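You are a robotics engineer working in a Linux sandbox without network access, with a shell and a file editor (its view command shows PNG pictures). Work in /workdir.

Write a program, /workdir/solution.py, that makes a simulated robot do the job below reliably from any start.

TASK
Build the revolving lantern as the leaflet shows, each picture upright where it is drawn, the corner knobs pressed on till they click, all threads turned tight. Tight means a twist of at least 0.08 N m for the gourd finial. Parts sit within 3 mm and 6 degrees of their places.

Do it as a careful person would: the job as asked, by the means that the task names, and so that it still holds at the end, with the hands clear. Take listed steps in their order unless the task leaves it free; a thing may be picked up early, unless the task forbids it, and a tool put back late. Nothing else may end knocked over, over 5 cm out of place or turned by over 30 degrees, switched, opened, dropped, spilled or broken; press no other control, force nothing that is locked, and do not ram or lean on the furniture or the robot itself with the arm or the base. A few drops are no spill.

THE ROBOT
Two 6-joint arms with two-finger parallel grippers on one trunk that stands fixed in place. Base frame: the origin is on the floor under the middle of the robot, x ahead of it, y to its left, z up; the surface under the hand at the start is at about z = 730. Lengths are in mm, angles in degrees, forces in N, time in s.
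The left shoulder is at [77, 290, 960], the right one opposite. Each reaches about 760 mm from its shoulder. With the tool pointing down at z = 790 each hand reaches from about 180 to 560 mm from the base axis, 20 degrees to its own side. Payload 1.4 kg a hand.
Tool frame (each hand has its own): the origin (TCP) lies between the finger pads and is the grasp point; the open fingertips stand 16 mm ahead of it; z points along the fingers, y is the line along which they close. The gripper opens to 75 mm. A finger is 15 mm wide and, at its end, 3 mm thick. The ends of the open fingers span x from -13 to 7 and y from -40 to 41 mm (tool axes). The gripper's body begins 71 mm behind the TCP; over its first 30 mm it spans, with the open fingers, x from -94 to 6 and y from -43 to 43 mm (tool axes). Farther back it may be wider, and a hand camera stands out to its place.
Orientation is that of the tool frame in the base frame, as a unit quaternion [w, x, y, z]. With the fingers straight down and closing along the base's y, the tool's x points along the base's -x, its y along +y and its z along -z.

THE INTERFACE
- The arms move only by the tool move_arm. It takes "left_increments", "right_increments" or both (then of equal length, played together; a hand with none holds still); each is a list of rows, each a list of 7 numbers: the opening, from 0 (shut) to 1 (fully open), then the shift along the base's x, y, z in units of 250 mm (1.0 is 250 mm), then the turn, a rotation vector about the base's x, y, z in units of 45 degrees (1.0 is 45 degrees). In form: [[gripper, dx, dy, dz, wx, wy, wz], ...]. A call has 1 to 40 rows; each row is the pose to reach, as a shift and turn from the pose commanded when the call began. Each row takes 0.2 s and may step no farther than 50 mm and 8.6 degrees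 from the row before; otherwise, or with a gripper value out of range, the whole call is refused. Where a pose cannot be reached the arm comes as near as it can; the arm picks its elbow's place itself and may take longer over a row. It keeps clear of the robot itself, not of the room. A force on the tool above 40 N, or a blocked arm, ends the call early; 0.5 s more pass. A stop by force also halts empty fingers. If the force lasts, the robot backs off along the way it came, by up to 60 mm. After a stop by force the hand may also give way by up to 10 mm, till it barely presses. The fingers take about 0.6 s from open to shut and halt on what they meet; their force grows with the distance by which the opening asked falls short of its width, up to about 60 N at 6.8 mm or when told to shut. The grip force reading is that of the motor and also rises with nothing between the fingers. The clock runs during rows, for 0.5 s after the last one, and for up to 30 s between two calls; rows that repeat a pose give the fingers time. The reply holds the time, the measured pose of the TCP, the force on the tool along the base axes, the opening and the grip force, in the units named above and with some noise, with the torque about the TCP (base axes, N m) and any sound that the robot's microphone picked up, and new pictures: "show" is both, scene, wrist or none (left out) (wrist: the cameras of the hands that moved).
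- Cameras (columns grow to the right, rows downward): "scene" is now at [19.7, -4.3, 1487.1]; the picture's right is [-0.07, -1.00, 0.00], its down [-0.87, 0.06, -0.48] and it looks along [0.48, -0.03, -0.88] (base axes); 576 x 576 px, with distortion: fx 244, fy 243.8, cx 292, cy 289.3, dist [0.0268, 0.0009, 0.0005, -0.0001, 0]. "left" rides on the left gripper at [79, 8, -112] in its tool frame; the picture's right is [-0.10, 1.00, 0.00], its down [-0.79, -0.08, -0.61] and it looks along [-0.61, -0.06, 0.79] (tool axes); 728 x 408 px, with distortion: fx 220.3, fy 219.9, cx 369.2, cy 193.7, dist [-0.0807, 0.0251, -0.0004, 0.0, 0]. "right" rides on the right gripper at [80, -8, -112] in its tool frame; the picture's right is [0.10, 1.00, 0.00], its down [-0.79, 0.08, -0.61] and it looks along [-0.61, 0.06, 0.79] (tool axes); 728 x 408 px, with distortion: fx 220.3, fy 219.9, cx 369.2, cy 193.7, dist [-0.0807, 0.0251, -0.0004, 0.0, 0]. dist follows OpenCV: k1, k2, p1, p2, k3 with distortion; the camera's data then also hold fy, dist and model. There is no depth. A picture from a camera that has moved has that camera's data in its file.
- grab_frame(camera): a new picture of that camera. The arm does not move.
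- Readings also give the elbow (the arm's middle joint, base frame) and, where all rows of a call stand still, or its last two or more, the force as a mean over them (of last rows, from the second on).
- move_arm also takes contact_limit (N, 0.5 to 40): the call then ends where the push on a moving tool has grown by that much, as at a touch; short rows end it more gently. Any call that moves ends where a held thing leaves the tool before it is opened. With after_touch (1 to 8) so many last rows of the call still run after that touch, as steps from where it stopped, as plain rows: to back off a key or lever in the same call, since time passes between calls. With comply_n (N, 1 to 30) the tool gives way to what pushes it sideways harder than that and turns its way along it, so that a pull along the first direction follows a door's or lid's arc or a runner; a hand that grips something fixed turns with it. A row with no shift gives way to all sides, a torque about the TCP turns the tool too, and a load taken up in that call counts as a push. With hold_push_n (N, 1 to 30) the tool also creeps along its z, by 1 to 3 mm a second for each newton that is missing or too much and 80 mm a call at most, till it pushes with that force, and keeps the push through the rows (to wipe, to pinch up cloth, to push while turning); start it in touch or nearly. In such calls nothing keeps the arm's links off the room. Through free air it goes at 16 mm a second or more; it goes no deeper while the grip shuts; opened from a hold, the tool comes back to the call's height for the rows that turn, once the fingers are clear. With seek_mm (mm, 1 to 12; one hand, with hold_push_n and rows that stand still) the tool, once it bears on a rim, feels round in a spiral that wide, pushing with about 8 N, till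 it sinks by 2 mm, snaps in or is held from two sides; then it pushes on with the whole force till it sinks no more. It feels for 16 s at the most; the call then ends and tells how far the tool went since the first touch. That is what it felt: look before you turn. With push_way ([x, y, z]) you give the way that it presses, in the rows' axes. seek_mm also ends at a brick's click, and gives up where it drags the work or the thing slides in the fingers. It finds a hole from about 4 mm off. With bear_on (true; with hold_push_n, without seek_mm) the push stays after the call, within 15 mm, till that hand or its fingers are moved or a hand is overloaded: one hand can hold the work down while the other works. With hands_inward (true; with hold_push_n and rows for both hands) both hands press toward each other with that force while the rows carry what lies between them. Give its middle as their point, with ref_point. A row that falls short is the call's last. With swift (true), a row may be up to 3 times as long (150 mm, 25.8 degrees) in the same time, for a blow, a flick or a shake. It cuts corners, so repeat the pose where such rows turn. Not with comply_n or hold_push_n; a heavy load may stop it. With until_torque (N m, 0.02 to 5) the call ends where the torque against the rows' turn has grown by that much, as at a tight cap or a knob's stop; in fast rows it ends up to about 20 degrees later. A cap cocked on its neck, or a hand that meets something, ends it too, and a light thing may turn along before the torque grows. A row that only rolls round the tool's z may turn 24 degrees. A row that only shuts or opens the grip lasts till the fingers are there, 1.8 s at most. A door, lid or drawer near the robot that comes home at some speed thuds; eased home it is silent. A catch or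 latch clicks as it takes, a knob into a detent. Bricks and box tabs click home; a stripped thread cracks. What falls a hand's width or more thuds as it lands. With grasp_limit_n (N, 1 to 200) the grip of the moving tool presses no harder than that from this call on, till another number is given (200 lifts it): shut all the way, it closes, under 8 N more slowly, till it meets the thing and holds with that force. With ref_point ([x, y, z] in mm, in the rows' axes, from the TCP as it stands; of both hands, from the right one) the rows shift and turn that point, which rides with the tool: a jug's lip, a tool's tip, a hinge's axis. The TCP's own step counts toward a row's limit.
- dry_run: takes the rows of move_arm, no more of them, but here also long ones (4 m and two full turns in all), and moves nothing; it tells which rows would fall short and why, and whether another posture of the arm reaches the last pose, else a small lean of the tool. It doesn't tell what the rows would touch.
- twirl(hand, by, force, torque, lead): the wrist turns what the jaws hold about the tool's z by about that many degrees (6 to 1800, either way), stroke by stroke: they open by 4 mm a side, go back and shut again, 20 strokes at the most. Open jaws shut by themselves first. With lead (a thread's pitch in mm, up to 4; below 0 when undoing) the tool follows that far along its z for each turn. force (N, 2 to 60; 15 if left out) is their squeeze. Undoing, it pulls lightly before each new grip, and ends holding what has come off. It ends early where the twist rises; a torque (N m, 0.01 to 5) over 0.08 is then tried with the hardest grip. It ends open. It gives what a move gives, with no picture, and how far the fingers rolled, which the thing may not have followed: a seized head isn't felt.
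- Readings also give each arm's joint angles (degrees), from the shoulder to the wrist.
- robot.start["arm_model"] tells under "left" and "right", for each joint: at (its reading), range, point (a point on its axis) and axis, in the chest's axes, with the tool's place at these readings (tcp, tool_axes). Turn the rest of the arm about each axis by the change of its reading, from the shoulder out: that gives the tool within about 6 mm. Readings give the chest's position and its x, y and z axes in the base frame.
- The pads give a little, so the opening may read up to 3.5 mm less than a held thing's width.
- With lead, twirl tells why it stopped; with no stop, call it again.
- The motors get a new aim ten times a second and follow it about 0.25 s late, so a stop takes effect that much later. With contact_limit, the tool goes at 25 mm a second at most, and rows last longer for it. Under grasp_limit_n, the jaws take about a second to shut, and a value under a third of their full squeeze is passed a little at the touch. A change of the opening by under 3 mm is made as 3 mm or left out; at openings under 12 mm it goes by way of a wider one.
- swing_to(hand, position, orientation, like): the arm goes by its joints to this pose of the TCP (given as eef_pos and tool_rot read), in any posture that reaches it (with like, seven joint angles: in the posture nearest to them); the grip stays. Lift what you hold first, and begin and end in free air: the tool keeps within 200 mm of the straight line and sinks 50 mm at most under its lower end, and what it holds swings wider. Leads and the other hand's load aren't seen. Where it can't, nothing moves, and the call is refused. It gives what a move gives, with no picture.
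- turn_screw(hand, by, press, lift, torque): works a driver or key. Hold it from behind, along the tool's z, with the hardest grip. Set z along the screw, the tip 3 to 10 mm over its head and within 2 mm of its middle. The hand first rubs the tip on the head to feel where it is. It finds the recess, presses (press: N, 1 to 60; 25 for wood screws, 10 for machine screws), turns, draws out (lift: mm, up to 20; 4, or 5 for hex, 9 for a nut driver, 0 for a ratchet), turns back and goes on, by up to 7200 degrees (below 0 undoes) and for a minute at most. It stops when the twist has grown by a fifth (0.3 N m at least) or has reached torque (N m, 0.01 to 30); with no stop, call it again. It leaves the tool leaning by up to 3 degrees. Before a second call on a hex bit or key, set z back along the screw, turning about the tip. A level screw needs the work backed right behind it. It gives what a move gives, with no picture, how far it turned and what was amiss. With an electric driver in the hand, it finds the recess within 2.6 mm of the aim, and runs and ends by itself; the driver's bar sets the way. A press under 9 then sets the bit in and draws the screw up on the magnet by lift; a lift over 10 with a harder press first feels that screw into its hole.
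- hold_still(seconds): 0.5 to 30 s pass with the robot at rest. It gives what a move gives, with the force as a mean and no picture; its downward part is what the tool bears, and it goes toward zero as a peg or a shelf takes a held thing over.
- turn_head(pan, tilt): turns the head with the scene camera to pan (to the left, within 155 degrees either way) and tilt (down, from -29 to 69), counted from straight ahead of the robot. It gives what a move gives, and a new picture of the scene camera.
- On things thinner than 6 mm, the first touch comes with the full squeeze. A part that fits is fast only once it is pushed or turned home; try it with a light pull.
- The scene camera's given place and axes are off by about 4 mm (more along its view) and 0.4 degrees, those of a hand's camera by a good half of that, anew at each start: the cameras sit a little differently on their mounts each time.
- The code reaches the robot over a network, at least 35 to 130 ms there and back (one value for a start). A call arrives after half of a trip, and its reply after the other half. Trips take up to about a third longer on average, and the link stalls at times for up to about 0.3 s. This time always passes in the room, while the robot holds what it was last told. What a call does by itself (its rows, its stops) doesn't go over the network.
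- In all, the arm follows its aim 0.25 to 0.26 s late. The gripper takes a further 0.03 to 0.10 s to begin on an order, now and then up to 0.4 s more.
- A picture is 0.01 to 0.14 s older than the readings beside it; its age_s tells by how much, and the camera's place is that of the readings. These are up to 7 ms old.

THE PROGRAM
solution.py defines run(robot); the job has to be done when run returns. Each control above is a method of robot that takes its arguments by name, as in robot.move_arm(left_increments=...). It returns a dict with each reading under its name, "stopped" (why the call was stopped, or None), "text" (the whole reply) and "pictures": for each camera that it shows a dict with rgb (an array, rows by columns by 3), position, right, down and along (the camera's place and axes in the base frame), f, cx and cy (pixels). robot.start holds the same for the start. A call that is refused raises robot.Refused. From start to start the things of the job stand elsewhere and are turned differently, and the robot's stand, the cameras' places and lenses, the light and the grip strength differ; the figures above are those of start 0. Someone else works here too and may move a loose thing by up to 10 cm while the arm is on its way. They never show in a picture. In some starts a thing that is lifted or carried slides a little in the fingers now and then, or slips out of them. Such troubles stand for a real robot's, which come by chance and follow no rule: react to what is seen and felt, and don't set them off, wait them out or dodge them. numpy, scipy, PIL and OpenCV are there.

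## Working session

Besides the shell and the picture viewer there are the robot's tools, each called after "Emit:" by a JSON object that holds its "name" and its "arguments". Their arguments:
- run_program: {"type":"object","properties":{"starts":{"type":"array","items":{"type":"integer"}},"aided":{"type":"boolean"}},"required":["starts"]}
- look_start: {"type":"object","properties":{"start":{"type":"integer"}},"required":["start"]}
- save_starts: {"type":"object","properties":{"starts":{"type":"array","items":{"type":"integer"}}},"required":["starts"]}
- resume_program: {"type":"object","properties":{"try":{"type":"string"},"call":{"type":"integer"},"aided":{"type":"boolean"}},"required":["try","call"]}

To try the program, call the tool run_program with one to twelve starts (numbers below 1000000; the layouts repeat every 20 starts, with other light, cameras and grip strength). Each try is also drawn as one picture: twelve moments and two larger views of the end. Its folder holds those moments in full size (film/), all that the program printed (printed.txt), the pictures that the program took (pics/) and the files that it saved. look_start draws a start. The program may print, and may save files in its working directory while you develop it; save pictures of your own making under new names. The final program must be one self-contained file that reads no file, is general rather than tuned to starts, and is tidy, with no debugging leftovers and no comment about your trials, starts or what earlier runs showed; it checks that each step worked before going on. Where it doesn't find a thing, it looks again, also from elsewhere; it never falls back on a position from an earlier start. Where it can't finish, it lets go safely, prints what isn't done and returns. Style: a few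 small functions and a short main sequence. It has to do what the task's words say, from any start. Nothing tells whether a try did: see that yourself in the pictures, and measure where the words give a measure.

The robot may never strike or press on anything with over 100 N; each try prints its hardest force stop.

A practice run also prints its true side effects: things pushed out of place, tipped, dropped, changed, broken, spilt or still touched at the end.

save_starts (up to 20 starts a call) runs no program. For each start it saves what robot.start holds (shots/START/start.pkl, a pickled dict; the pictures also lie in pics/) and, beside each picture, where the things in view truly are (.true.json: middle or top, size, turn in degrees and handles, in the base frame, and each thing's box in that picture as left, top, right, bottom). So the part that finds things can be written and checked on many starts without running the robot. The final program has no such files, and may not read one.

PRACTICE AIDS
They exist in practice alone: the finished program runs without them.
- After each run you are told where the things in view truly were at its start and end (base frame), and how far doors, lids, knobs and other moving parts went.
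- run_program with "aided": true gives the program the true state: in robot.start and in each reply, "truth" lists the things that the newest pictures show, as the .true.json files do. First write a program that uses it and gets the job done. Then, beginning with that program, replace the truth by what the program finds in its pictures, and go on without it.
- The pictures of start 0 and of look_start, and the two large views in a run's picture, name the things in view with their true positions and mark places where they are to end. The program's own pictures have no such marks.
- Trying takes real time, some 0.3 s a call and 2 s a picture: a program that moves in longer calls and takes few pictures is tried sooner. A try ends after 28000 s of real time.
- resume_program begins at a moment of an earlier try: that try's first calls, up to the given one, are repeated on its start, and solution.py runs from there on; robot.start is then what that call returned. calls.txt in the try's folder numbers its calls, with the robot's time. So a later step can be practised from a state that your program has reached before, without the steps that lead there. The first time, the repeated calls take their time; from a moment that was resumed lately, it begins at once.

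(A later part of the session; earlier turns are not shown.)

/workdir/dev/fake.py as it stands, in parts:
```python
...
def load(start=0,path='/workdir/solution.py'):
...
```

```bash
cd /workdir/dev; for f in build.sh devhook.py lg.sh state.sh fits.py viz.py fake.py xlib.py x7.py x10.py x11.py jobs.py t18.py; do echo "=== $f"; cat $f; done
```

```text
=== build.sh
#!/bin/bash
# build.sh parts-glob "main.py ..." [watchdog seconds]
cd /workdir/dev; { cat src/$1*.py; [ -n "$2" ] && cat $2; echo; echo "WATCH = ${3:-900}"; cat devhook.py; } > ../solution.py; python3 -m py_compile ../solution.py
=== devhook.py


# ================= development hooks =================
import os as _os, threading as _th, pickle as _pk, traceback as _tb, time as _time
np.set_printoptions(precision=2, suppress=True, linewidth=220)
_LOG = open('log.txt', 'w')
_N = [0, 0.]
def log(*a):
    print(f'[{_N[0]}|{_N[1]:.0f}]', *a, file=_LOG, flush=True)
def _bark():
    log('WATCHDOG'); _os._exit(3)
_t = _th.Timer(WATCH, _bark); _t.daemon = True; _t.start()
_find = find; _FITS = []
def _name(shape):
    return next((n for n, v in globals().items() if v is shape), None) or next((f'FINGERS[{i}]' for i in (0, 1) if FINGERS[i] is shape), shape)
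def find(picture, shape, place, spread, covers=(), **k):
    out = _find(picture, shape, place, spread, covers, **k)
    f0 = place(np.zeros(len(spread))); J = np.array([np.r_[(c := inv(f0) @ place(s))[:3, 3], turn_of(c)] for s in .1 * np.eye(len(spread))]) / .1
    nm = _name(shape)
    _FITS.append(dict(call=_N[0], eye=picture.eye, shape=nm if isinstance(nm, str) else 'LANTERN' if len(spread) > 6 else 'PART', solids=[(p.corners, t and t.__name__) for p, t in shape.solids], marks=[(l, t.__name__) for l, t in shape.marks], prior=f0, post=place(out[0]), spread=J.T @ spread @ J, cov=J.T @ out[1] @ J, share=out[2],
                      covers=[(_name(c) if isinstance(_name(c), str) else [p.corners for p in c.pieces], f) for c, f in covers]))
    _pk.dump(_FITS, open('fits.pkl', 'wb'))
    return out
_note = Arm.note; _WR = []
def _n(s, r):
    _note(s, r); _WR.append((_N[0], s.side, s.sent.copy(), s.read.copy(), s.chain(s.read)[1], np.r_[r[s.side + '_ft_force'], r[s.side + '_ft_torque']])); _pk.dump(_WR, open('wrench.pkl', 'wb'))
Arm.note = _n
class _Robot:
    def __init__(s, r): s._r = r; s.start = r.start; s.Refused = r.Refused
    def __getattr__(s, n):
        f = getattr(s._r, n)
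        def call(*a, **k):
            r = f(*a, **k); _N[0] += 1; _N[1] = r.get('t', _N[1])
            extra = [l for l in r.get('text', '').split('\n') if l and not any(l.startswith(p) for p in ('t:', 'left_', 'right_', 'chest', 'head pan', 'left joints', 'right joints')) and n != 'grab_frame']
            if extra: log('   TEXT', n, ' | '.join(extra)[:400])
            return r
        return call
_run = run
def run(robot):
    t0 = _time.time()
    try:
        _run(_Robot(robot))
    except Exception:
        log(_tb.format_exc()); print(_tb.format_exc()[-300:])
    log('real', _time.time() - t0, 'cpu', _time.process_time())
=== lg.sh
#!/bin/bash
# lg.sh run [grep -v pattern]
cut -c1-${W:-190} /workdir/runs/$1*/log.txt | sed 's/\(sight [a-z]* [0-9.]*\) \[.* \([-0-9.]\+ \+[-0-9.]\+ \+[-0-9.]\+\) *\]/\1 \2/' | grep -v "joints allow" | grep -v "${2:-zzzz}" | sed 's/  */ /g'
=== state.sh
#!/bin/bash
python3 -c "
import base64,sys;print('\n\nSTATE = %r'%base64.b64encode(open('/workdir/runs/$1/${2:-state.pkl}','rb').read()).decode())" > /workdir/dev/st.py
=== fits.py
"""helpers to look at recorded fits"""
import sys,glob,json,pickle,os,numpy as np,cv2,viz
np.set_printoptions(precision=2,suppress=True,linewidth=200)
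def shape_of(S,n):
    if isinstance(n,dict):
        if n['shape'] not in ('LANTERN','PART'): return eval(n['shape'],vars(S))
        return S.Shape([(S.Piece(c),t and getattr(S,t)) for c,t in n['solids']],[(l,getattr(S,t)) for l,t in n['marks']])
    return eval(n,vars(S)) if isinstance(n,str) else S.Shape([(S.Piece(c),None) for c in n])
def load(S,run):
    d=glob.glob(f'/workdir/runs/{run}*')[0];F=pickle.load(open(d+'/fits.pkl','rb'));pics=[]
    for j in sorted(glob.glob(d+'/pics/*.json')):
        if '.true' in j: continue
        pics.append((np.array(json.load(open(j))['position']),j.replace('.json','.png')))
    casts={}
    for f in F:
        f['file']=min(pics,key=lambda p:np.linalg.norm(p[0]-f['eye'][:3,3]))[1];f['run']=os.path.basename(d)
        cam=f['file'].split('_')[-1][:-4]
        if cam not in casts: casts[cam]=S.colour_cast(viz.loadpic(sorted(glob.glob(d+f'/pics/*_{cam}.png'))[0]))
        f['cast']=casts[cam]
    return F
def pic(S,f): return S.Picture(viz.loadpic(f['file']),f['cast'])
def covers(S,f): return [(shape_of(S,n),fr) for n,fr in f['covers']]
def refit(S,f,shape=None,key='prior',scale=1):
    shape=shape or shape_of(S,f);P=pic(S,f);place=lambda x:f[key]@S.pose(x[:3],x[3:])
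    x,c,sh=S.find(P,shape,place,f['spread']*scale**2+1e-6*np.eye(6),covers(S,f));return P,place(x),x,c,sh
def profile(S,P,frame,half,z0,z1,sc=8,text='',gain=1.,shape=None):
    eye=S.inv(frame)[:3,3];u=S.unit(np.cross((0,0,1.),eye));U,Z=np.meshgrid(np.arange(-half,half,1/sc),np.arange(z1,z0,-1/sc))
    im=(P.colours(P.pixels(S.carry(frame,U[...,None]*u+Z[...,None]*np.array((0,0,1.)))))*gain)[:,:,::-1].clip(0,255).astype('u1').copy()
    step=5 if sc>=5 else 10
    for z in range(int(np.ceil(z0/step))*step,int(z1),step):
        r=int((z1-z)*sc);im[min(r,len(im)-1),::6]=(0,255,255);cv2.putText(im,str(z),(0,r),0,.35,(0,255,255))
    for x in range(-int(half/step)*step,int(half),step): im[::6,int((x+half)*sc)]=(0,255,255) if x else (255,0,255)
    cv2.putText(im,text+f' el{np.degrees(np.arctan2(eye[2]-(z0+z1)/2,np.hypot(*eye[:2]))):.0f}',(25,10),0,.4,(255,255,255));return im
if __name__=='__main__':
    # fits.py run sel cols size [re]
    S=viz.module('abcde');F=load(S,sys.argv[1]);sel=sys.argv[2].split(',');cols=int(sys.argv[3]);sz=int(sys.argv[4]);ims=[]
    for i,f in enumerate(F):
        if not(sel==['all'] or str(f['call']) in sel or any(s.isalpha() and s in str(f['shape']) for s in sel)): continue
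        P=pic(S,f);fr,sh=f['post'],f['share']
        if len(sys.argv)>5: P,fr,x,c,sh=refit(S,f);print(f['call'],f['shape'][:20],round(sh,2),x,np.sqrt(np.diag(c)))
        ims.append(viz.overlay(S,P,[(shape_of(S,f),fr,covers(S,f))],size=(sz,sz),text=f"{f['call']} {os.path.basename(f['file'])[:3]} {f['shape'][:12]} {sh:.2f}"))
    viz.sheet(ims,cols)
=== viz.py
import cv2,numpy as np,json
def loadpic(path):
    d=json.load(open(path.replace('.png','.json')));d['rgb']=cv2.imread(path)[:,:,::-1].copy();return d
def overlay(S,pic,items,sc=3,size=None,pad=12,text='',edges=True):
    """items: (shape,frame,covers)"""
    U=[];M=[]
    for sh,fr,cov in items:
        P,W,T=sh.samples(pic,fr,cov)
        if not len(P): continue
        u,n=S.normals(pic,fr,P,W);U.append(u)
        for t in set(T):
            k=T==t;d,w=pic.edges(u[k],n[k],t,1.5);M+=[(a,b,c) for a,b,c in zip(u[k],d,w)]
    if not U: U=[np.array([[0,0],pic.size])]
    U=np.vstack(U);lo=np.maximum(U.min(0)-pad,0).astype(int);hi=np.minimum(U.max(0)+pad,pic.size).astype(int)
    if size: sc=min(size[0]/(hi[0]-lo[0]),size[1]/(hi[1]-lo[1]))
    im=np.ascontiguousarray(pic.rgb[lo[1]:hi[1],lo[0]:hi[0],::-1].clip(0,255).astype('u1'))
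    im=cv2.resize(im,None,fx=sc,fy=sc,interpolation=cv2.INTER_CUBIC)
    for u,d,w in M:
        c=(255,0,255) if w<.25 else (0,255,0) if abs(d)<.4 else (255,255,0) if d<0 else (0,255,255)
        p=((u-lo+.5)*sc-.5);cv2.circle(im,(int(p[0]*16),int(p[1]*16)),16,c,-1,cv2.LINE_AA,4)
    if pic.size[0]!=pic.size[1]: im=cv2.rotate(im,cv2.ROTATE_180)
    if size:
        o=np.zeros((size[1]+1,size[0]+1,3),'u1');o[:im.shape[0],:im.shape[1]]=im;im=o
    cv2.putText(im,text,(2,12),0,.42,(0,0,0),3);cv2.putText(im,text,(2,12),0,.42,(255,255,255),1)
    return im
def sheet(ims,cols,out='/tmp/a.png'):
    H=max(i.shape[0] for i in ims);W=max(i.shape[1] for i in ims);rows=-(-len(ims)//cols)
    o=np.zeros((H*rows,W*min(cols,len(ims)),3),np.uint8)
    for k,i in enumerate(ims): o[k//cols*H:k//cols*H+i.shape[0],k%cols*W:k%cols*W+i.shape[1]]=i
    cv2.imwrite(out,o)
def module(*parts):
    import types,glob,os
    import sys;m=types.ModuleType("S");sys.modules["S"]=m;d=os.path.dirname(os.path.abspath(__file__))
    src=''.join(open(f).read() for f in sorted(glob.glob(d+'/src/*.py')) if not parts or os.path.basename(f)[0] in parts[0])
    open('/tmp/S_mod.py','w').write(src);exec(compile(src,'/tmp/S_mod.py','exec'),m.__dict__);return m
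=== fake.py
"""kinematics-only run of a built solution: fake.py start [grep]"""
import sys,types,pickle,json,numpy as np,os,time
def load(start=0,path='/workdir/solution.py'):
    src=open(path).read().split('# ================= development hooks')[0]
    m=types.ModuleType('S');sys.modules['S']=m;m._pk=pickle;m._FITS=[];m._N=[0,0];m.LOG=[];m.ROWS=[0]
    np.set_printoptions(precision=1,suppress=True,linewidth=200)
    m.log=lambda *a:m.LOG.append(' '.join(map(str,a)))
    open('/tmp/S_fake.py','w').write(src);exec(compile(src,'/tmp/S_fake.py','exec'),m.__dict__)
    st=pickle.load(open(f'/workdir/shots/{start}/start.pkl','rb'))
    def follow(s,path,free=True,still=3,**k): s.read=s.sent=np.array(path[-1]);m.ROWS[0]+=len(path)+still+2.5
    def grip(s,w,**k): s.opening=s.width=w or 15;m.ROWS[0]+=9;return s.width
    m.Arm.follow=follow;m.Arm.send=follow;m.Arm.grip=grip;m.Arm.photo=lambda s:m.Picture(st['pictures'][s.side])
    m.find=lambda pic,shape,place,spread,covers=(),**k:(np.zeros(len(spread)),spread,1.)
    class R:
        start=st
        class Refused(Exception): pass
    return m,R()
if __name__=='__main__':
    os.chdir('/tmp');m,r=load(int(sys.argv[1]));t=time.time()
    try: m.run(r)
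    finally: print('\n'.join(l for l in m.LOG if not l.startswith(('locate','sight','at grip','gripped','shown'))));print('cpu',time.time()-t,'sim',m.ROWS[0]*.2)
=== xlib.py


PARK = np.array([-40, 5, 85, 80, 90, -20.])
NAMES = {'tin candle': 'candle', 'lantern spindle': 'spindle', 'paper shadow drum': 'drum', 'foil vane wheel': 'wheel', 'bamboo post': 'post',
         'lantern roof': 'roof', 'corner knob': 'knob', 'gourd finial': 'finial'}
def truths(reply):
    T = {}
    for t in reply.get('truth', []): T.setdefault(t['name'], []).append(t)
    return T
def tframe(t): return at(*t['centre'][:2], t['foot_top_z'][0], t['yaw'])
def things(T):
    out = {}
    for n, ts in T.items():
        if n == 'lantern base': continue
        for i, t in enumerate(sorted(ts, key=lambda t: t['centre'][0] - t['centre'][1] * .3)):
            if 'panel' in n: out[n.split()[1]] = (n.split()[1], tframe(t))
            else: out[NAMES[n] + str(i)] = (NAMES[n], tframe(t))
    for i in range(4): out[f'knob{i}'] = ('knob', out[f'post{i}'][1] @ at(58, 0, 0))
    if 'finial0' not in out: out['finial0'] = ('finial', at(0, -52) @ out['spindle0'][1])
    return out
def cloud_of(W, but=None, a=None):
    c = [np.zeros((0, 3))] + [carry(f, KINDS[n if k == 'panel' else k].shape.cloud) for n, (k, f) in W.items() if n != but]
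    if a is not None: c.append(carry(a.site(), BASE.cloud))
    return np.vstack(c)
def learn(a, views, cloud, shape=BASE, drift=0.):
    for yaw, pitch, back, lean in views:
        g = aim(a.site()[:3, 3], yaw, pitch, back, lean)
        q, miss = a.solve(g)
        if miss > 25 or a.gap(g, cloud, 75) < 20: log('skip', yaw, pitch, back, miss); continue
        a.swing(q, cloud); a.sight(a.photo(), shape, drift=drift)
def shift_base(a, x, y, cloud):
    s = a.site(); turn = -wrap(yaw_of(s), 90)
    best = None
    for yaw in (wrap(yaw_of(s) + 90 + 180 * k) for k in (0, 1)):
        for pitch in (0, 10, -10, 20, -20):
            g = aim((*s[:2, 3], DECK - 2), yaw, pitch); h = at(x, y, 0, turn) @ at(*-s[:2, 3]) @ g
            miss = max(a.solve(f)[1] for f in (g, h, at(z=25) @ g))
            if best is None or miss + abs(pitch) * .01 < best[0]: best = miss + abs(pitch) * .01, g, h
    log('shift', best[0]); _, g, h = best
    a.opening = 50; a.swing(a.solve(at(z=35) @ g)[0], cloud); a.sight(a.photo(), BASE)
    g = a.site() @ inv(s) @ g; a.move(g, 6)
    log('width', a.grip(0, grasp_limit_n=25))
    a.move(at(z=6) @ g, 3); a.move(at(z=6) @ h, 18); a.move(h, 2); a.grip(45); a.move(at(z=50) @ h, 12)
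    a.expect(at(x, y, DECK, yaw_of(s) + turn), 4, 2); a.sight(a.photo(), BASE)
def setup(robot):
    T = truths(robot.start); B = T['lantern base'][0]
    L, R = Arm(robot, 'left'), Arm(robot, 'right')
    for a in (L, R): a.swing(PARK)
    r = robot.grab_frame(camera='scene'); T = truths(r); log({n: len(t) for n, t in T.items()}); W = things(T); cloud = cloud_of(W)
    R.expect(at(*B['centre'][:2], DECK, B['yaw']), 3, 1)
    learn(R, [(20, 15, 150, 0), (70, 15, 110, 10), (-30, 15, 110, -10)], cloud)
    shift_base(R, max(W['candle0'][1][0, 3] - 5, 340), -55, cloud)
    learn(R, [(30, 25, 90, 0), (90, 0, 80, 10), (-50, 0, 110, -10)], cloud)
    R.swing(PARK, cloud)
    L.expect(R.site(), 3, 1)
    learn(L, [(-40, 15, 180, 0), (0, 20, 150, -10), (-90, 10, 140, 10), (20, 0, 80, 0), (-20, 25, 80, 0)], cloud)
    for a in (L, R): log(a.side, a.errors, np.sqrt(np.diag(a.spread)))
    return L, R, W
def save(L, R, W, name='state.pkl'):
    _pk.dump({a.side: {k: v for k, v in vars(a).items() if k not in ('robot', 'reply', 'load')} for a in (L, R)} | {'W': W}, open(name, 'wb'))
    log('SAVED', name, max(L.reply['t'], R.reply['t']))
def restore(robot):
    import base64
    st = _pk.loads(base64.b64decode(STATE)); arms = []
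    for side in ('left', 'right'):
        a = Arm.__new__(Arm); vars(a).update(st[side]); a.robot, a.reply, a.load = robot, robot.start, []; arms.append(a)
    return *arms, st['W']
def offs(a, seat, held):
    f = inv(a.site() @ seat) @ a.tool() @ held; return np.r_[f[:3, 3], turn_of(f)]
=== x7.py
JOBS = [('candle0', at(33, 0, -12)), ('candle1', at(-33, 0, -12)), ('spindle0', at(0, 0, -12)), ('drum0', at(0, 0, 34)), ('wheel0', at(0, 0, 98)),
        ('post0', at(60, -60, -12)), ('post1', at(-60, -60, -12)), ('post2', at(60, 60, -12)), ('post3', at(-60, 60, -12)),
        ('star', at(60, 0, 0, 90)), ('lotus', at(0, -60, 0)), ('moon', at(-60, 0, 0, 90)), ('carp', at(0, 60, 0)), ('roof0', at(0, 0, 126)),
        ('knob0', at(-60, 60, 134)), ('knob1', at(60, 60, 134)), ('knob2', at(-60, -60, 134)), ('knob3', at(60, -60, 134)), ('finial0', at(0, 0, 146))]
def sound(a): return [l for l in a.reply['text'].split('\n') if 'heard' in l]
def run(robot):
    L, R, W = restore(robot); lantern = BASE
    for name, seat in JOBS:
        k = name[:-1] if name[-1].isdigit() else name; kind = KINDS[k]
        if name in W:
            frame = W.pop(name)[1]; a, o = (R, L) if frame[1, 3] < 0 else (L, R); log('=====', name)
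            cloud = np.vstack([cloud_of(W), carry(a.site(), lantern.cloud)]); both = np.vstack([cloud, carry(frame, kind.shape.cloud)])
            if np.abs(o.read - PARK).max() > 10:
                o.swing(PARK, both); a.expect(a.site(), 2, 1)
                a.swing(a.solve(aim(a.site()[:3, 3] + (0, 0, 210), 45 if a is R else -45, 5))[0], both); a.sight(a.photo(), lantern)
            cost, _, frame, grip, seat, aside, info = plans(a, kind, frame, a.site() @ seat, cloud)[0]; seat = inv(a.site()) @ seat; log('plan', round(cost), info)
            held, frame = pick(a, kind, frame, grip, aside, both, [(KINDS[n if kk == 'panel' else kk].shape, f) for n, (kk, f) in W.items() if norm(f[:3, 3] - frame[:3, 3]) < 160])
            held = place(a, kind, held, seat, lantern, cloud)
            if k == 'knob':
                for f in (10, 15, 19, 23, 27):
                    try: a.press(held[:3, 3], [f - 4, f - 2, f])
                    except Trouble: break
                    log('press', f, offs(a, seat, held), a.reply[a.side + '_ft_force'], sound(a))
                    if sound(a): a.press(held[:3, 3], [f * .7, f * .4, 0]); break
            if k == 'finial':
                save(L, R, W, 'fin.pkl'); return
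            a.follow([a.read], free=False)
            a.load = []; a.grip(kind.width + 12); a.move(at(z=25) @ a.tool(), 8); a.move(a.tool() @ at(z=-50))
            pic = a.photo(); a.sight(pic, lantern, [(kind.shape, inv(a.tool()) @ a.site() @ seat)], drift=1)
            _, share = locate(a, pic, kind.shape, inv(a.tool()) @ a.site() @ seat, (1, 1, 3, 1, 1, 1), [(lantern, inv(a.tool()) @ a.site())])
            if share < .25 and not kind.aside: return
            save(L, R, W, f'state{_N[0]}.pkl')
        lantern = lantern + kind.shape.moved(seat, k in ('post', 'roof') or kind.aside > 0)
=== x10.py
def run(robot):
    L, R, W = restore(robot); lantern = BASE
    for name, seat in JOBS[:-1]:
        k = name[:-1] if name[-1].isdigit() else name; kind = KINDS[k]
        lantern = lantern + kind.shape.moved(seat, k in ('post', 'roof') or kind.aside > 0)
    a = R; cloud = carry(R.site(), lantern.cloud); h = 4.2
    def goal(yaw): return at(*a.site()[:2, 3], DECK + 146 + h) @ aim((0, 0, 9), yaw) @ at(2, 0, 0)
    def arc(y0, y1, step):
        q, path = a.read, []
        for yaw in np.linspace(y0, y1, int(abs(y1 - y0) / step) + 2)[1:]:
            q = a.solve(goal(yaw), q)[0]; path.append(q)
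        return path
    def now(): return yaw_of(a.tool() @ DOWN)
    def err(): return (a.tool()[:3, 3] - goal(0)[:3, 3])
    log('start', now(), err(), a.read)
    done = False
    for stroke in range(11):
        fine = stroke >= 6
        for k in range(8 if fine else 1):
            y = now(); path = arc(y, y - (22 if fine else 180), 4 if fine else 7)
            a.follow([a.loaded(q, 7 if fine else 3) for q in path], free=False, still=2)
            log('roll', stroke, round(now() - y), err(), (a.sent - a.read)[5:], a.reply['right_ft_torque'][2], a.reply['right_ft_force'], a.width)
            if a.reply['right_ft_torque'][2] > .17: done += 1
        if done > 5: break
        a.follow([a.read], free=False); a.grip(38); a.follow(arc(now(), 130, 7)); pic = a.photo(); a.sight(pic, lantern, [(FINIAL, inv(a.tool()) @ a.site() @ at(z=146 + h))], drift=2)
        f, sh = locate(a, pic, FINIAL, inv(a.tool()) @ a.site() @ at(z=146 + h), (.5, .5, 3, .2, .2, .01))
        log('finial', f[:3, 3], (inv(a.site() @ at(z=146)) @ a.tool() @ f)[:3, 3], err())
        h = float(np.clip((a.tool() @ f)[2, 3] - 900, 0, 7))
        if norm(err()) > 2: a.move(at(z=8) @ goal(130), 4); a.stoop(goal(130), rise=8); log('recentred', err())
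        a.grip(0, grasp_limit_n=25 if stroke >= 5 else 14)
        save(L, R, W, f'fin{stroke}.pkl')
    a.follow([a.read], free=False); a.grip(40); a.move(at(z=50) @ a.tool(), 8); a.swing(PARK, cloud)
    log([t for t in robot.grab_frame(camera='scene').get('truth', []) if 'finial' in t['name'] or 'base' in t['name']])
=== x11.py
def run(robot):
    L, R, W = restore(robot); lantern = BASE
    for name, seat in JOBS:
        k = name[:-1] if name[-1].isdigit() else name; kind = KINDS[k]
        lantern = lantern + kind.shape.moved(seat, k in ('post', 'roof') or kind.aside > 0)
    a = R; a.note(robot.start); a.rebase(); a.opening = 75; cloud = carry(R.site(), lantern.cloud)
    for yaw, pitch, up in ((60, 45, 165), (60, 55, 185)):
        R.swing(R.solve(aim(R.site()[:3, 3] + (0, 0, up), yaw, pitch, 25))[0], cloud); p = R.photo()
        locate(R, p, ROOF, inv(R.tool()) @ R.site() @ at(z=126), (3, 3, 3, 1, 1, 1))
=== jobs.py
JOBS = [('candle0', at(33, 0, -12)), ('candle1', at(-33, 0, -12)), ('spindle0', at(0, 0, -12)), ('drum0', at(0, 0, 34)), ('wheel0', at(0, 0, 98)),
        ('post0', at(60, -60, -12)), ('post1', at(-60, -60, -12)), ('post2', at(60, 60, -12)), ('post3', at(-60, 60, -12)),
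        ('star', at(60, 0, 0, 90)), ('lotus', at(0, -60, 0)), ('moon', at(-60, 0, 0, 90)), ('carp', at(0, 60, 0)), ('roof0', at(0, 0, 126)),
        ('knob0', at(-60, 60, 134)), ('knob1', at(60, 60, 134)), ('knob2', at(-60, -60, 134)), ('knob3', at(60, -60, 134)), ('finial0', at(0, 0, 146))]
=== t18.py
import viz,numpy as np,cv2,json,glob,sys,time
S=viz.module('abcde');np.set_printoptions(precision=2,suppress=True,linewidth=200)
TINT=dict(roof=S.red,base=S.red,star=S.red,carp=S.gold,moon=S.blue,lotus=S.green,wheel=S.gold,post=S.yellow,spindle=S.yellow,candle=S.bright,finial=S.gold,knob=S.gold,drum=S.bright)
N=dict(candle=2,post=4,knob=4)
for f in sys.argv[1:]:
  d=viz.loadpic(f);P=S.Picture(d,S.colour_cast(d));print(f)
  X,Y=np.meshgrid(np.arange(170,680,5.),np.arange(-680,520,5.));grid=np.c_[X.ravel(),Y.ravel(),np.full(X.size,736.)]
  for k,t in TINT.items():
    t0=time.time()
    sh,per,z=(S.BASE,360,18) if k=='base' else (S.KINDS[k].shape+S.KINDS[k].holder,S.KINDS[k].period,0)
    out=S.hunt(P,sh,t,per,grid+(0,0,z),N.get(k,1)+2)
    for s,F in out[:N.get(k,1)]: P.claim(sh,F)
    print('  ',k,f'{time.time()-t0:.1f}s',' | '.join(f'{s:.2f} {F[0,3]:.0f},{F[1,3]:.0f},{S.yaw_of(F):.0f}' for s,F in out))
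```

```bash
cd /workdir; ls runs shots | head -100; cat tab.py; ls shots/0 shots/0/pics; python -c "
import json
d=json.load(open('shots/0/pics/000_scene.true.json'))
print(json.dumps(d)[:3500])"
```

```text
runs:
002_start1
003_start0
004_start0
005_start0
005_start1
005_start2
006_start0
006_start1
006_start19
007_start0
008_start0
008_start1
009_start0
010_start0
011_start0
012_start0
013_start0
014_start0
015_start0
016_start0
017_start0
018_start0
019_start0
020_start0
021_start0
022_start0
023_start0
024_start0
025_start0
026_start0
027_start0

shots:
0
1
10
11
12
13
14
15
16
17
18
19
2
21
24
25
26
27
29
3
30
31
33
34
36
39
4
44
45
47
49
5
50
51
53
59
6
7
8
9
import json,glob,pickle
for s in range(20):
    seen={}
    for c in ['scene','left','right']:
        for t in json.load(open(f'shots/{s}/pics/000_{c}.true.json'))['things']:
            seen[(t['name'],tuple(t['centre']))]=t
    d=pickle.load(open(f'shots/{s}/start.pkl','rb'))
    print('==',s,d['left_eef_pos'],d['right_eef_pos'],d['chest position'],d['head pan, tilt'])
    print('; '.join(f"{k[0].split()[-2][:4]}.{k[0].split()[-1][:4]} {[int(x) for x in k[1]]} {int(t['yaw'])}/{t['tilt']}" for k,t in sorted(seen.items())))
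shots/0:
pics
start.pkl

shots/0/pics:
000_left.json
000_left.png
000_left.true.json
000_right.json
000_right.png
000_right.true.json
000_scene.json
000_scene.png
000_scene.true.json
{"time_s": 0.0, "things": [{"name": "lantern base", "centre": [406.0, -85.0, 742.0], "size": [150.0, 150.0, 24.0], "yaw": 6.0, "tilt": 0, "foot_top_z": [730.0, 754.0], "box": [284, 272, 336, 320]}, {"name": "bamboo post", "centre": [246.0, 216.0, 816.0], "size": [18.0, 18.0, 160.0], "yaw": -91.0, "tilt": 0, "foot_top_z": [736.0, 896.0], "box": [198, 329, 219, 350]}, {"name": "bamboo post", "centre": [316.0, 215.0, 816.0], "size": [18.0, 18.0, 160.0], "yaw": -91.0, "tilt": 0, "foot_top_z": [736.0, 896.0], "box": [202, 304, 221, 328]}, {"name": "bamboo post", "centre": [386.0, 214.0, 816.0], "size": [18.0, 18.0, 160.0], "yaw": -91.0, "tilt": 0, "foot_top_z": [736.0, 896.0], "box": [210, 296, 223, 307]}, {"name": "bamboo post", "centre": [456.0, 213.0, 816.0], "size": [18.0, 18.0, 160.0], "yaw": -91.0, "tilt": 0, "foot_top_z": [736.0, 896.0]}, {"name": "red star panel", "centre": [321.0, 325.0, 798.0], "size": [109.0, 3.0, 124.0], "yaw": -91.0, "tilt": 3, "foot_top_z": [736.0, 860.0], "box": [147, 309, 201, 330]}, {"name": "yellow carp panel", "centre": [460.0, 323.0, 798.0], "size": [109.0, 3.0, 124.0], "yaw": -91.0, "tilt": 2, "foot_top_z": [736.0, 860.0], "box": [158, 268, 198, 289]}, {"name": "blue moon panel", "centre": [251.0, 326.0, 798.0], "size": [109.0, 3.0, 124.0], "yaw": -91.0, "tilt": 3, "foot_top_z": [736.0, 860.0], "box": [140, 333, 198, 351]}, {"name": "green lotus panel", "centre": [390.0, 324.0, 798.0], "size": [109.0, 3.0, 124.0], "yaw": -91.0, "tilt": 3, "foot_top_z": [736.0, 860.0], "box": [153, 288, 203, 310]}, {"name": "tin candle", "centre": [260.0, -290.0, 749.0], "size":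 [38.0, 38.0, 26.0], "yaw": -90.0, "tilt": 0, "foot_top_z": [736.0, 762.0], "box": [372, 324, 387, 339]}, {"name": "tin candle", "centre": [260.0, -365.0, 749.0], "size": [38.0, 38.0, 26.0], "yaw": -90.0, "tilt": 0, "foot_top_z": [736.0, 762.0], "box": [395, 323, 411, 338]}, {"name": "lantern spindle", "centre": [260.0, -430.0, 797.0], "size": [12.0, 12.0, 122.0], "yaw": -90.0, "tilt": 0, "foot_top_z": [736.0, 858.0], "box": [421, 315, 443, 331]}, {"name": "paper shadow drum", "centre": [470.0, -300.0, 768.0], "size": [81.0, 81.0, 64.0], "yaw": -90.0, "tilt": 0, "foot_top_z": [736.0, 800.0], "box": [356, 259, 383, 286]}, {"name": "foil vane wheel", "centre": [357.0, -300.0, 744.0], "size": [80.0, 80.0, 17.0], "yaw": -90.0, "tilt": 0, "foot_top_z": [736.0, 753.0], "box": [362, 294, 387, 316]}, {"name": "lantern roof", "centre": [433.0, -445.0, 751.0], "size": [150.0, 150.0, 30.0], "yaw": -90.0, "tilt": 0, "foot_top_z": [736.0, 766.0], "box": [383, 263, 439, 304]}, {"name": "corner knob", "centre": [245.0, 158.0, 747.0], "size": [18.0, 18.0, 23.0], "yaw": -91.0, "tilt": 0, "foot_top_z": [736.0, 759.0], "box": [231, 342, 238, 350]}]}
```

```bash
cd /workdir; ls runs/026_start0 runs/027_start0 | head -40; python tab.py | grep -A1 "^== \(1\|7\|12\) " | cut -c1-1500; python -c "
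import cv2
a=cv2.imread('start0/pics/000_scene.png');print(a.shape)"
```

```text
runs/026_start0:
calls.txt
film
film.png
fin0.pkl
fin1.pkl
fin2.pkl
fin3.pkl
fin4.pkl
fin5.pkl
fits.pkl
log.txt
pics
printed.txt
solution.py
wrench.pkl

runs/027_start0:
calls.txt
film
film.png
fits.pkl
log.txt
pics
printed.txt
solution.py
wrench.pkl
== 1 [354.1, 171.4, 954.6] [397.2, -299.6, 952.4] [-0.1, -0.1, 960.0] [-6.5, 62.2]
bamb.post [249, 195, 816] -92/0; bamb.post [319, 193, 816] -92/0; bamb.post [389, 191, 816] -92/0; bamb.post [459, 189, 816] -92/0; moon.pane [255, 305, 798] -92/2; corn.knob [248, 137, 747] -92/0; vane.whee [357, -300, 744] -90/0; lotu.pane [391, 301, 798] -92/2; lant.base [352, -119, 742] -6/0; lant.roof [433, -445, 751] -90/0; lant.spin [260, -430, 797] -90/0; shad.drum [470, -300, 768] -90/0; star.pane [321, 303, 798] -92/2; tin.cand [260, -365, 749] -90/0; tin.cand [260, -290, 749] -90/0; carp.pane [461, 299, 798] -92/2
--
== 7 [277.5, 436.7, 953.8] [297.0, -552.8, 955.8] [-0.1, -0.1, 959.9] [-15.2, 68.0]
bamb.post [342, 111, 816] -89/0; bamb.post [412, 113, 816] -89/0; bamb.post [482, 114, 816] -89/0; bamb.post [552, 116, 816] -89/0; moon.pane [338, 221, 798] -89/2; corn.knob [343, 53, 747] -89/0; vane.whee [452, -395, 744] -89/0; lotu.pane [478, 224, 798] -89/2; lant.base [505, -174, 742] -167/0; lant.roof [530, -539, 751] -89/0; lant.spin [357, -527, 797] -89/0; shad.drum [565, -393, 768] -89/0; star.pane [408, 223, 798] -89/2; tin.cand [354, -387, 749] -89/0; tin.cand [356, -462, 749] -89/0; carp.pane [548, 226, 798] -89/2
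--
== 12 [309.4, 118.9, 984.4] [306.1, -302.0, 980.6] [0.1, 0.0, 959.9] [-11.4, 64.5]
bamb.post [242, 179, 816] -89/0; bamb.post [312, 181, 816] -89/0; bamb.post [382, 183, 816] -89/0; bamb.post [452, 185, 816] -89/0; moon.pane [236, 289, 798] -89/4; corn.knob [243, 121, 747] -89/0; vane.whee [353, -364, 744] -90/0; lotu.pane [379, 293, 798] -89/0; lant.base [401, -164, 742] 60/0; lant.roof [430, -508, 751] -90/0; lant.spin [256, -495, 797] -90/0; shad.drum [466, -363, 768] -90/0; star.pane [312, 291, 798] -89/3; tin.cand [255, -355, 749] -90/0; tin.cand [256, -430, 749] -90/0; carp.pane [451, 295, 798] -89/2
(576, 576, 3)
```

View /workdir/start0/pics/000_scene.png

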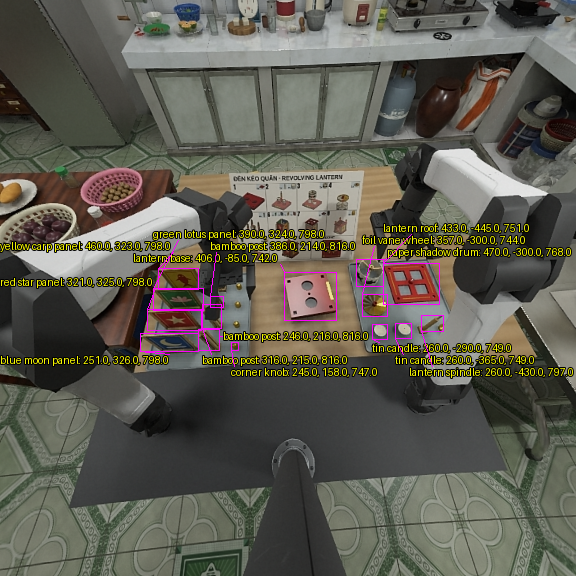

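```bash
cd /workdir/dev; ./lg.sh 026 "sight\|locate\|SAVED" | tail -50; grep -h "TEXT" ../runs/02*/log.txt | sed 's/^\[[0-9|]*\]//; s/[0-9.]\+/N/g' | sort | uniq -c | sort -rn | cut -c1-330 | head -20
```

```text
[0|0] start 114.93822689283667 [ 0.14 -0.28 0.07] [ 47.94 25.8 84.87 67.97 90.69 -66.8 ]
[2|1292] roll 0 -179 [-1.93 2.1 -1.77] [0.9] 0.09 [5.5, 3.9, 2.4] 24.0
[7|1304] finial [-1.29 -0.49 17.95] [-0.02 0.02 4.1 ] [ 0.4 -1.29 -0.15]
[10|1314] roll 1 -179 [-1.48 0.86 -2.58] [1.] 0.08 [4.0, 3.5, 2.9] 24.5
[15|1325] finial [-1.75 0.49 18.89] [0.06 0.04 3.35] [ 1.53 -0.97 0.14]
[17|1331] stoop [ 1 1 1 -1 1 1] [-0.04 0.12 -0.26 0.3 -0.18 -0.13]
[17|1331] recentred [ 0.2 -0.18 -0.27]
[20|1341] roll 2 -179 [-1.22 0.36 -2.98] [0.78] 0.05 [4.9, 3.6, 4.0] 24.2
[25|1352] finial [-1. -0.75 17.27] [ 0.03 -0.01 2.96] [ 0.14 -1.22 -1.12]
[28|1363] roll 3 -178 [-1.91 0.93 -2.17] [1.65] 0.21 [4.7, 4.0, 3.0] 24.2
[33|1374] finial [-1.76 -0.16 17.82] [ 0.08 -0.03 2.76] [ 1.07 -1.42 -0.38]
[36|1384] roll 4 -178 [-2.03 0.55 -4.48] [1.67] 0.18 [5.2, 3.8, 2.0] 24.5
[41|1395] finial [-2. -0.1 18.14] [0.07 0.02 2.83] [ 1.26 -1.58 0.22]
[43|1401] stoop [ 1 1 1 -1 1 1] [ 0.08 -0.04 0.06 -0.05 0.05 -0.07]
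[43|1401] recentred [ 0.4 -0.47 0.03]
[46|1411] roll 5 -178 [-1.72 0.17 -4.93] [1.62] 0.19 [4.9, 3.8, 0.8] 24.5
[51|1422] finial [-0.6 0.07 18.27] [ 0.04 -0.04 2.54] [ 0.43 -0.49 -0.03]
[53|1428] roll 6 -19 [-1.95 1.57 -2.37] [2.25] 0.34 [-4.0, -4.5, 4.0] 23.8
[54|1430] roll 6 -21 [-0.36 -0.31 -3.95] [1.54] 0.21 [-5.5, -4.6, 2.6] 24.0
[55|1433] roll 6 -20 [-0.1 -0.04 -5.12] [1.8] 0.3 [-5.1, -5.4, 3.0] 23.5
[56|1435] roll 6 -20 [-0.57 -0.86 -6.09] [1.73] 0.19 [-4.2, -4.1, 2.2] 24.0
[57|1437] roll 6 -20 [ 1.31 0.05 -5.9 ] [2.49] 0.37 [4.1, 4.0, 4.1] 24.0
[58|1439] roll 6 -21 [ 0.43 -0.36 -7.14] [1.09] 0.17 [4.4, 4.8, 5.6] 23.8
[59|1442] roll 6 -20 [-0.08 -0.96 -7.96] [1.93] 0.27 [4.4, 4.3, 4.9] 24.0
[60|1444] roll 6 -20 [ 0.01 -1.61 -8.7 ] [1.77] 0.29 [4.5, 2.9, 4.0] 23.8
[63|1451] swing right 22 37 0 18
[65|1456] [{'name': 'lantern base', 'centre': [344.0, -56.0, 742.0], 'size': [150.0, 150.0, 24.0], 'yaw': 0.0, 'tilt': 0, 'foot_top_z': [730.0, 754.0]}]
[65|1456] real 191.83479356765747 cpu 3.186456087
      6     TEXT twirl fingers rolled: N | strokes: N | stopped: the arm has no room for the strokes
      4     TEXT move_arm heard: snap
      2     TEXT twirl fingers rolled: N | strokes: N | stopped: the grip shut on nothing
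      1     TEXT swing_to stops so far: N
      1     TEXT move_arm right hand out of reach, approached as far as the arm can: row N (row N: the arm would meet the robot's body; short by N mm and N degrees)
      1     TEXT move_arm heard: snap | stops so far: N | stopped in row N (left hand): the arm was blocked; the commanded pose is now the measured one
      1     TEXT move_arm heard: pop, pop
```

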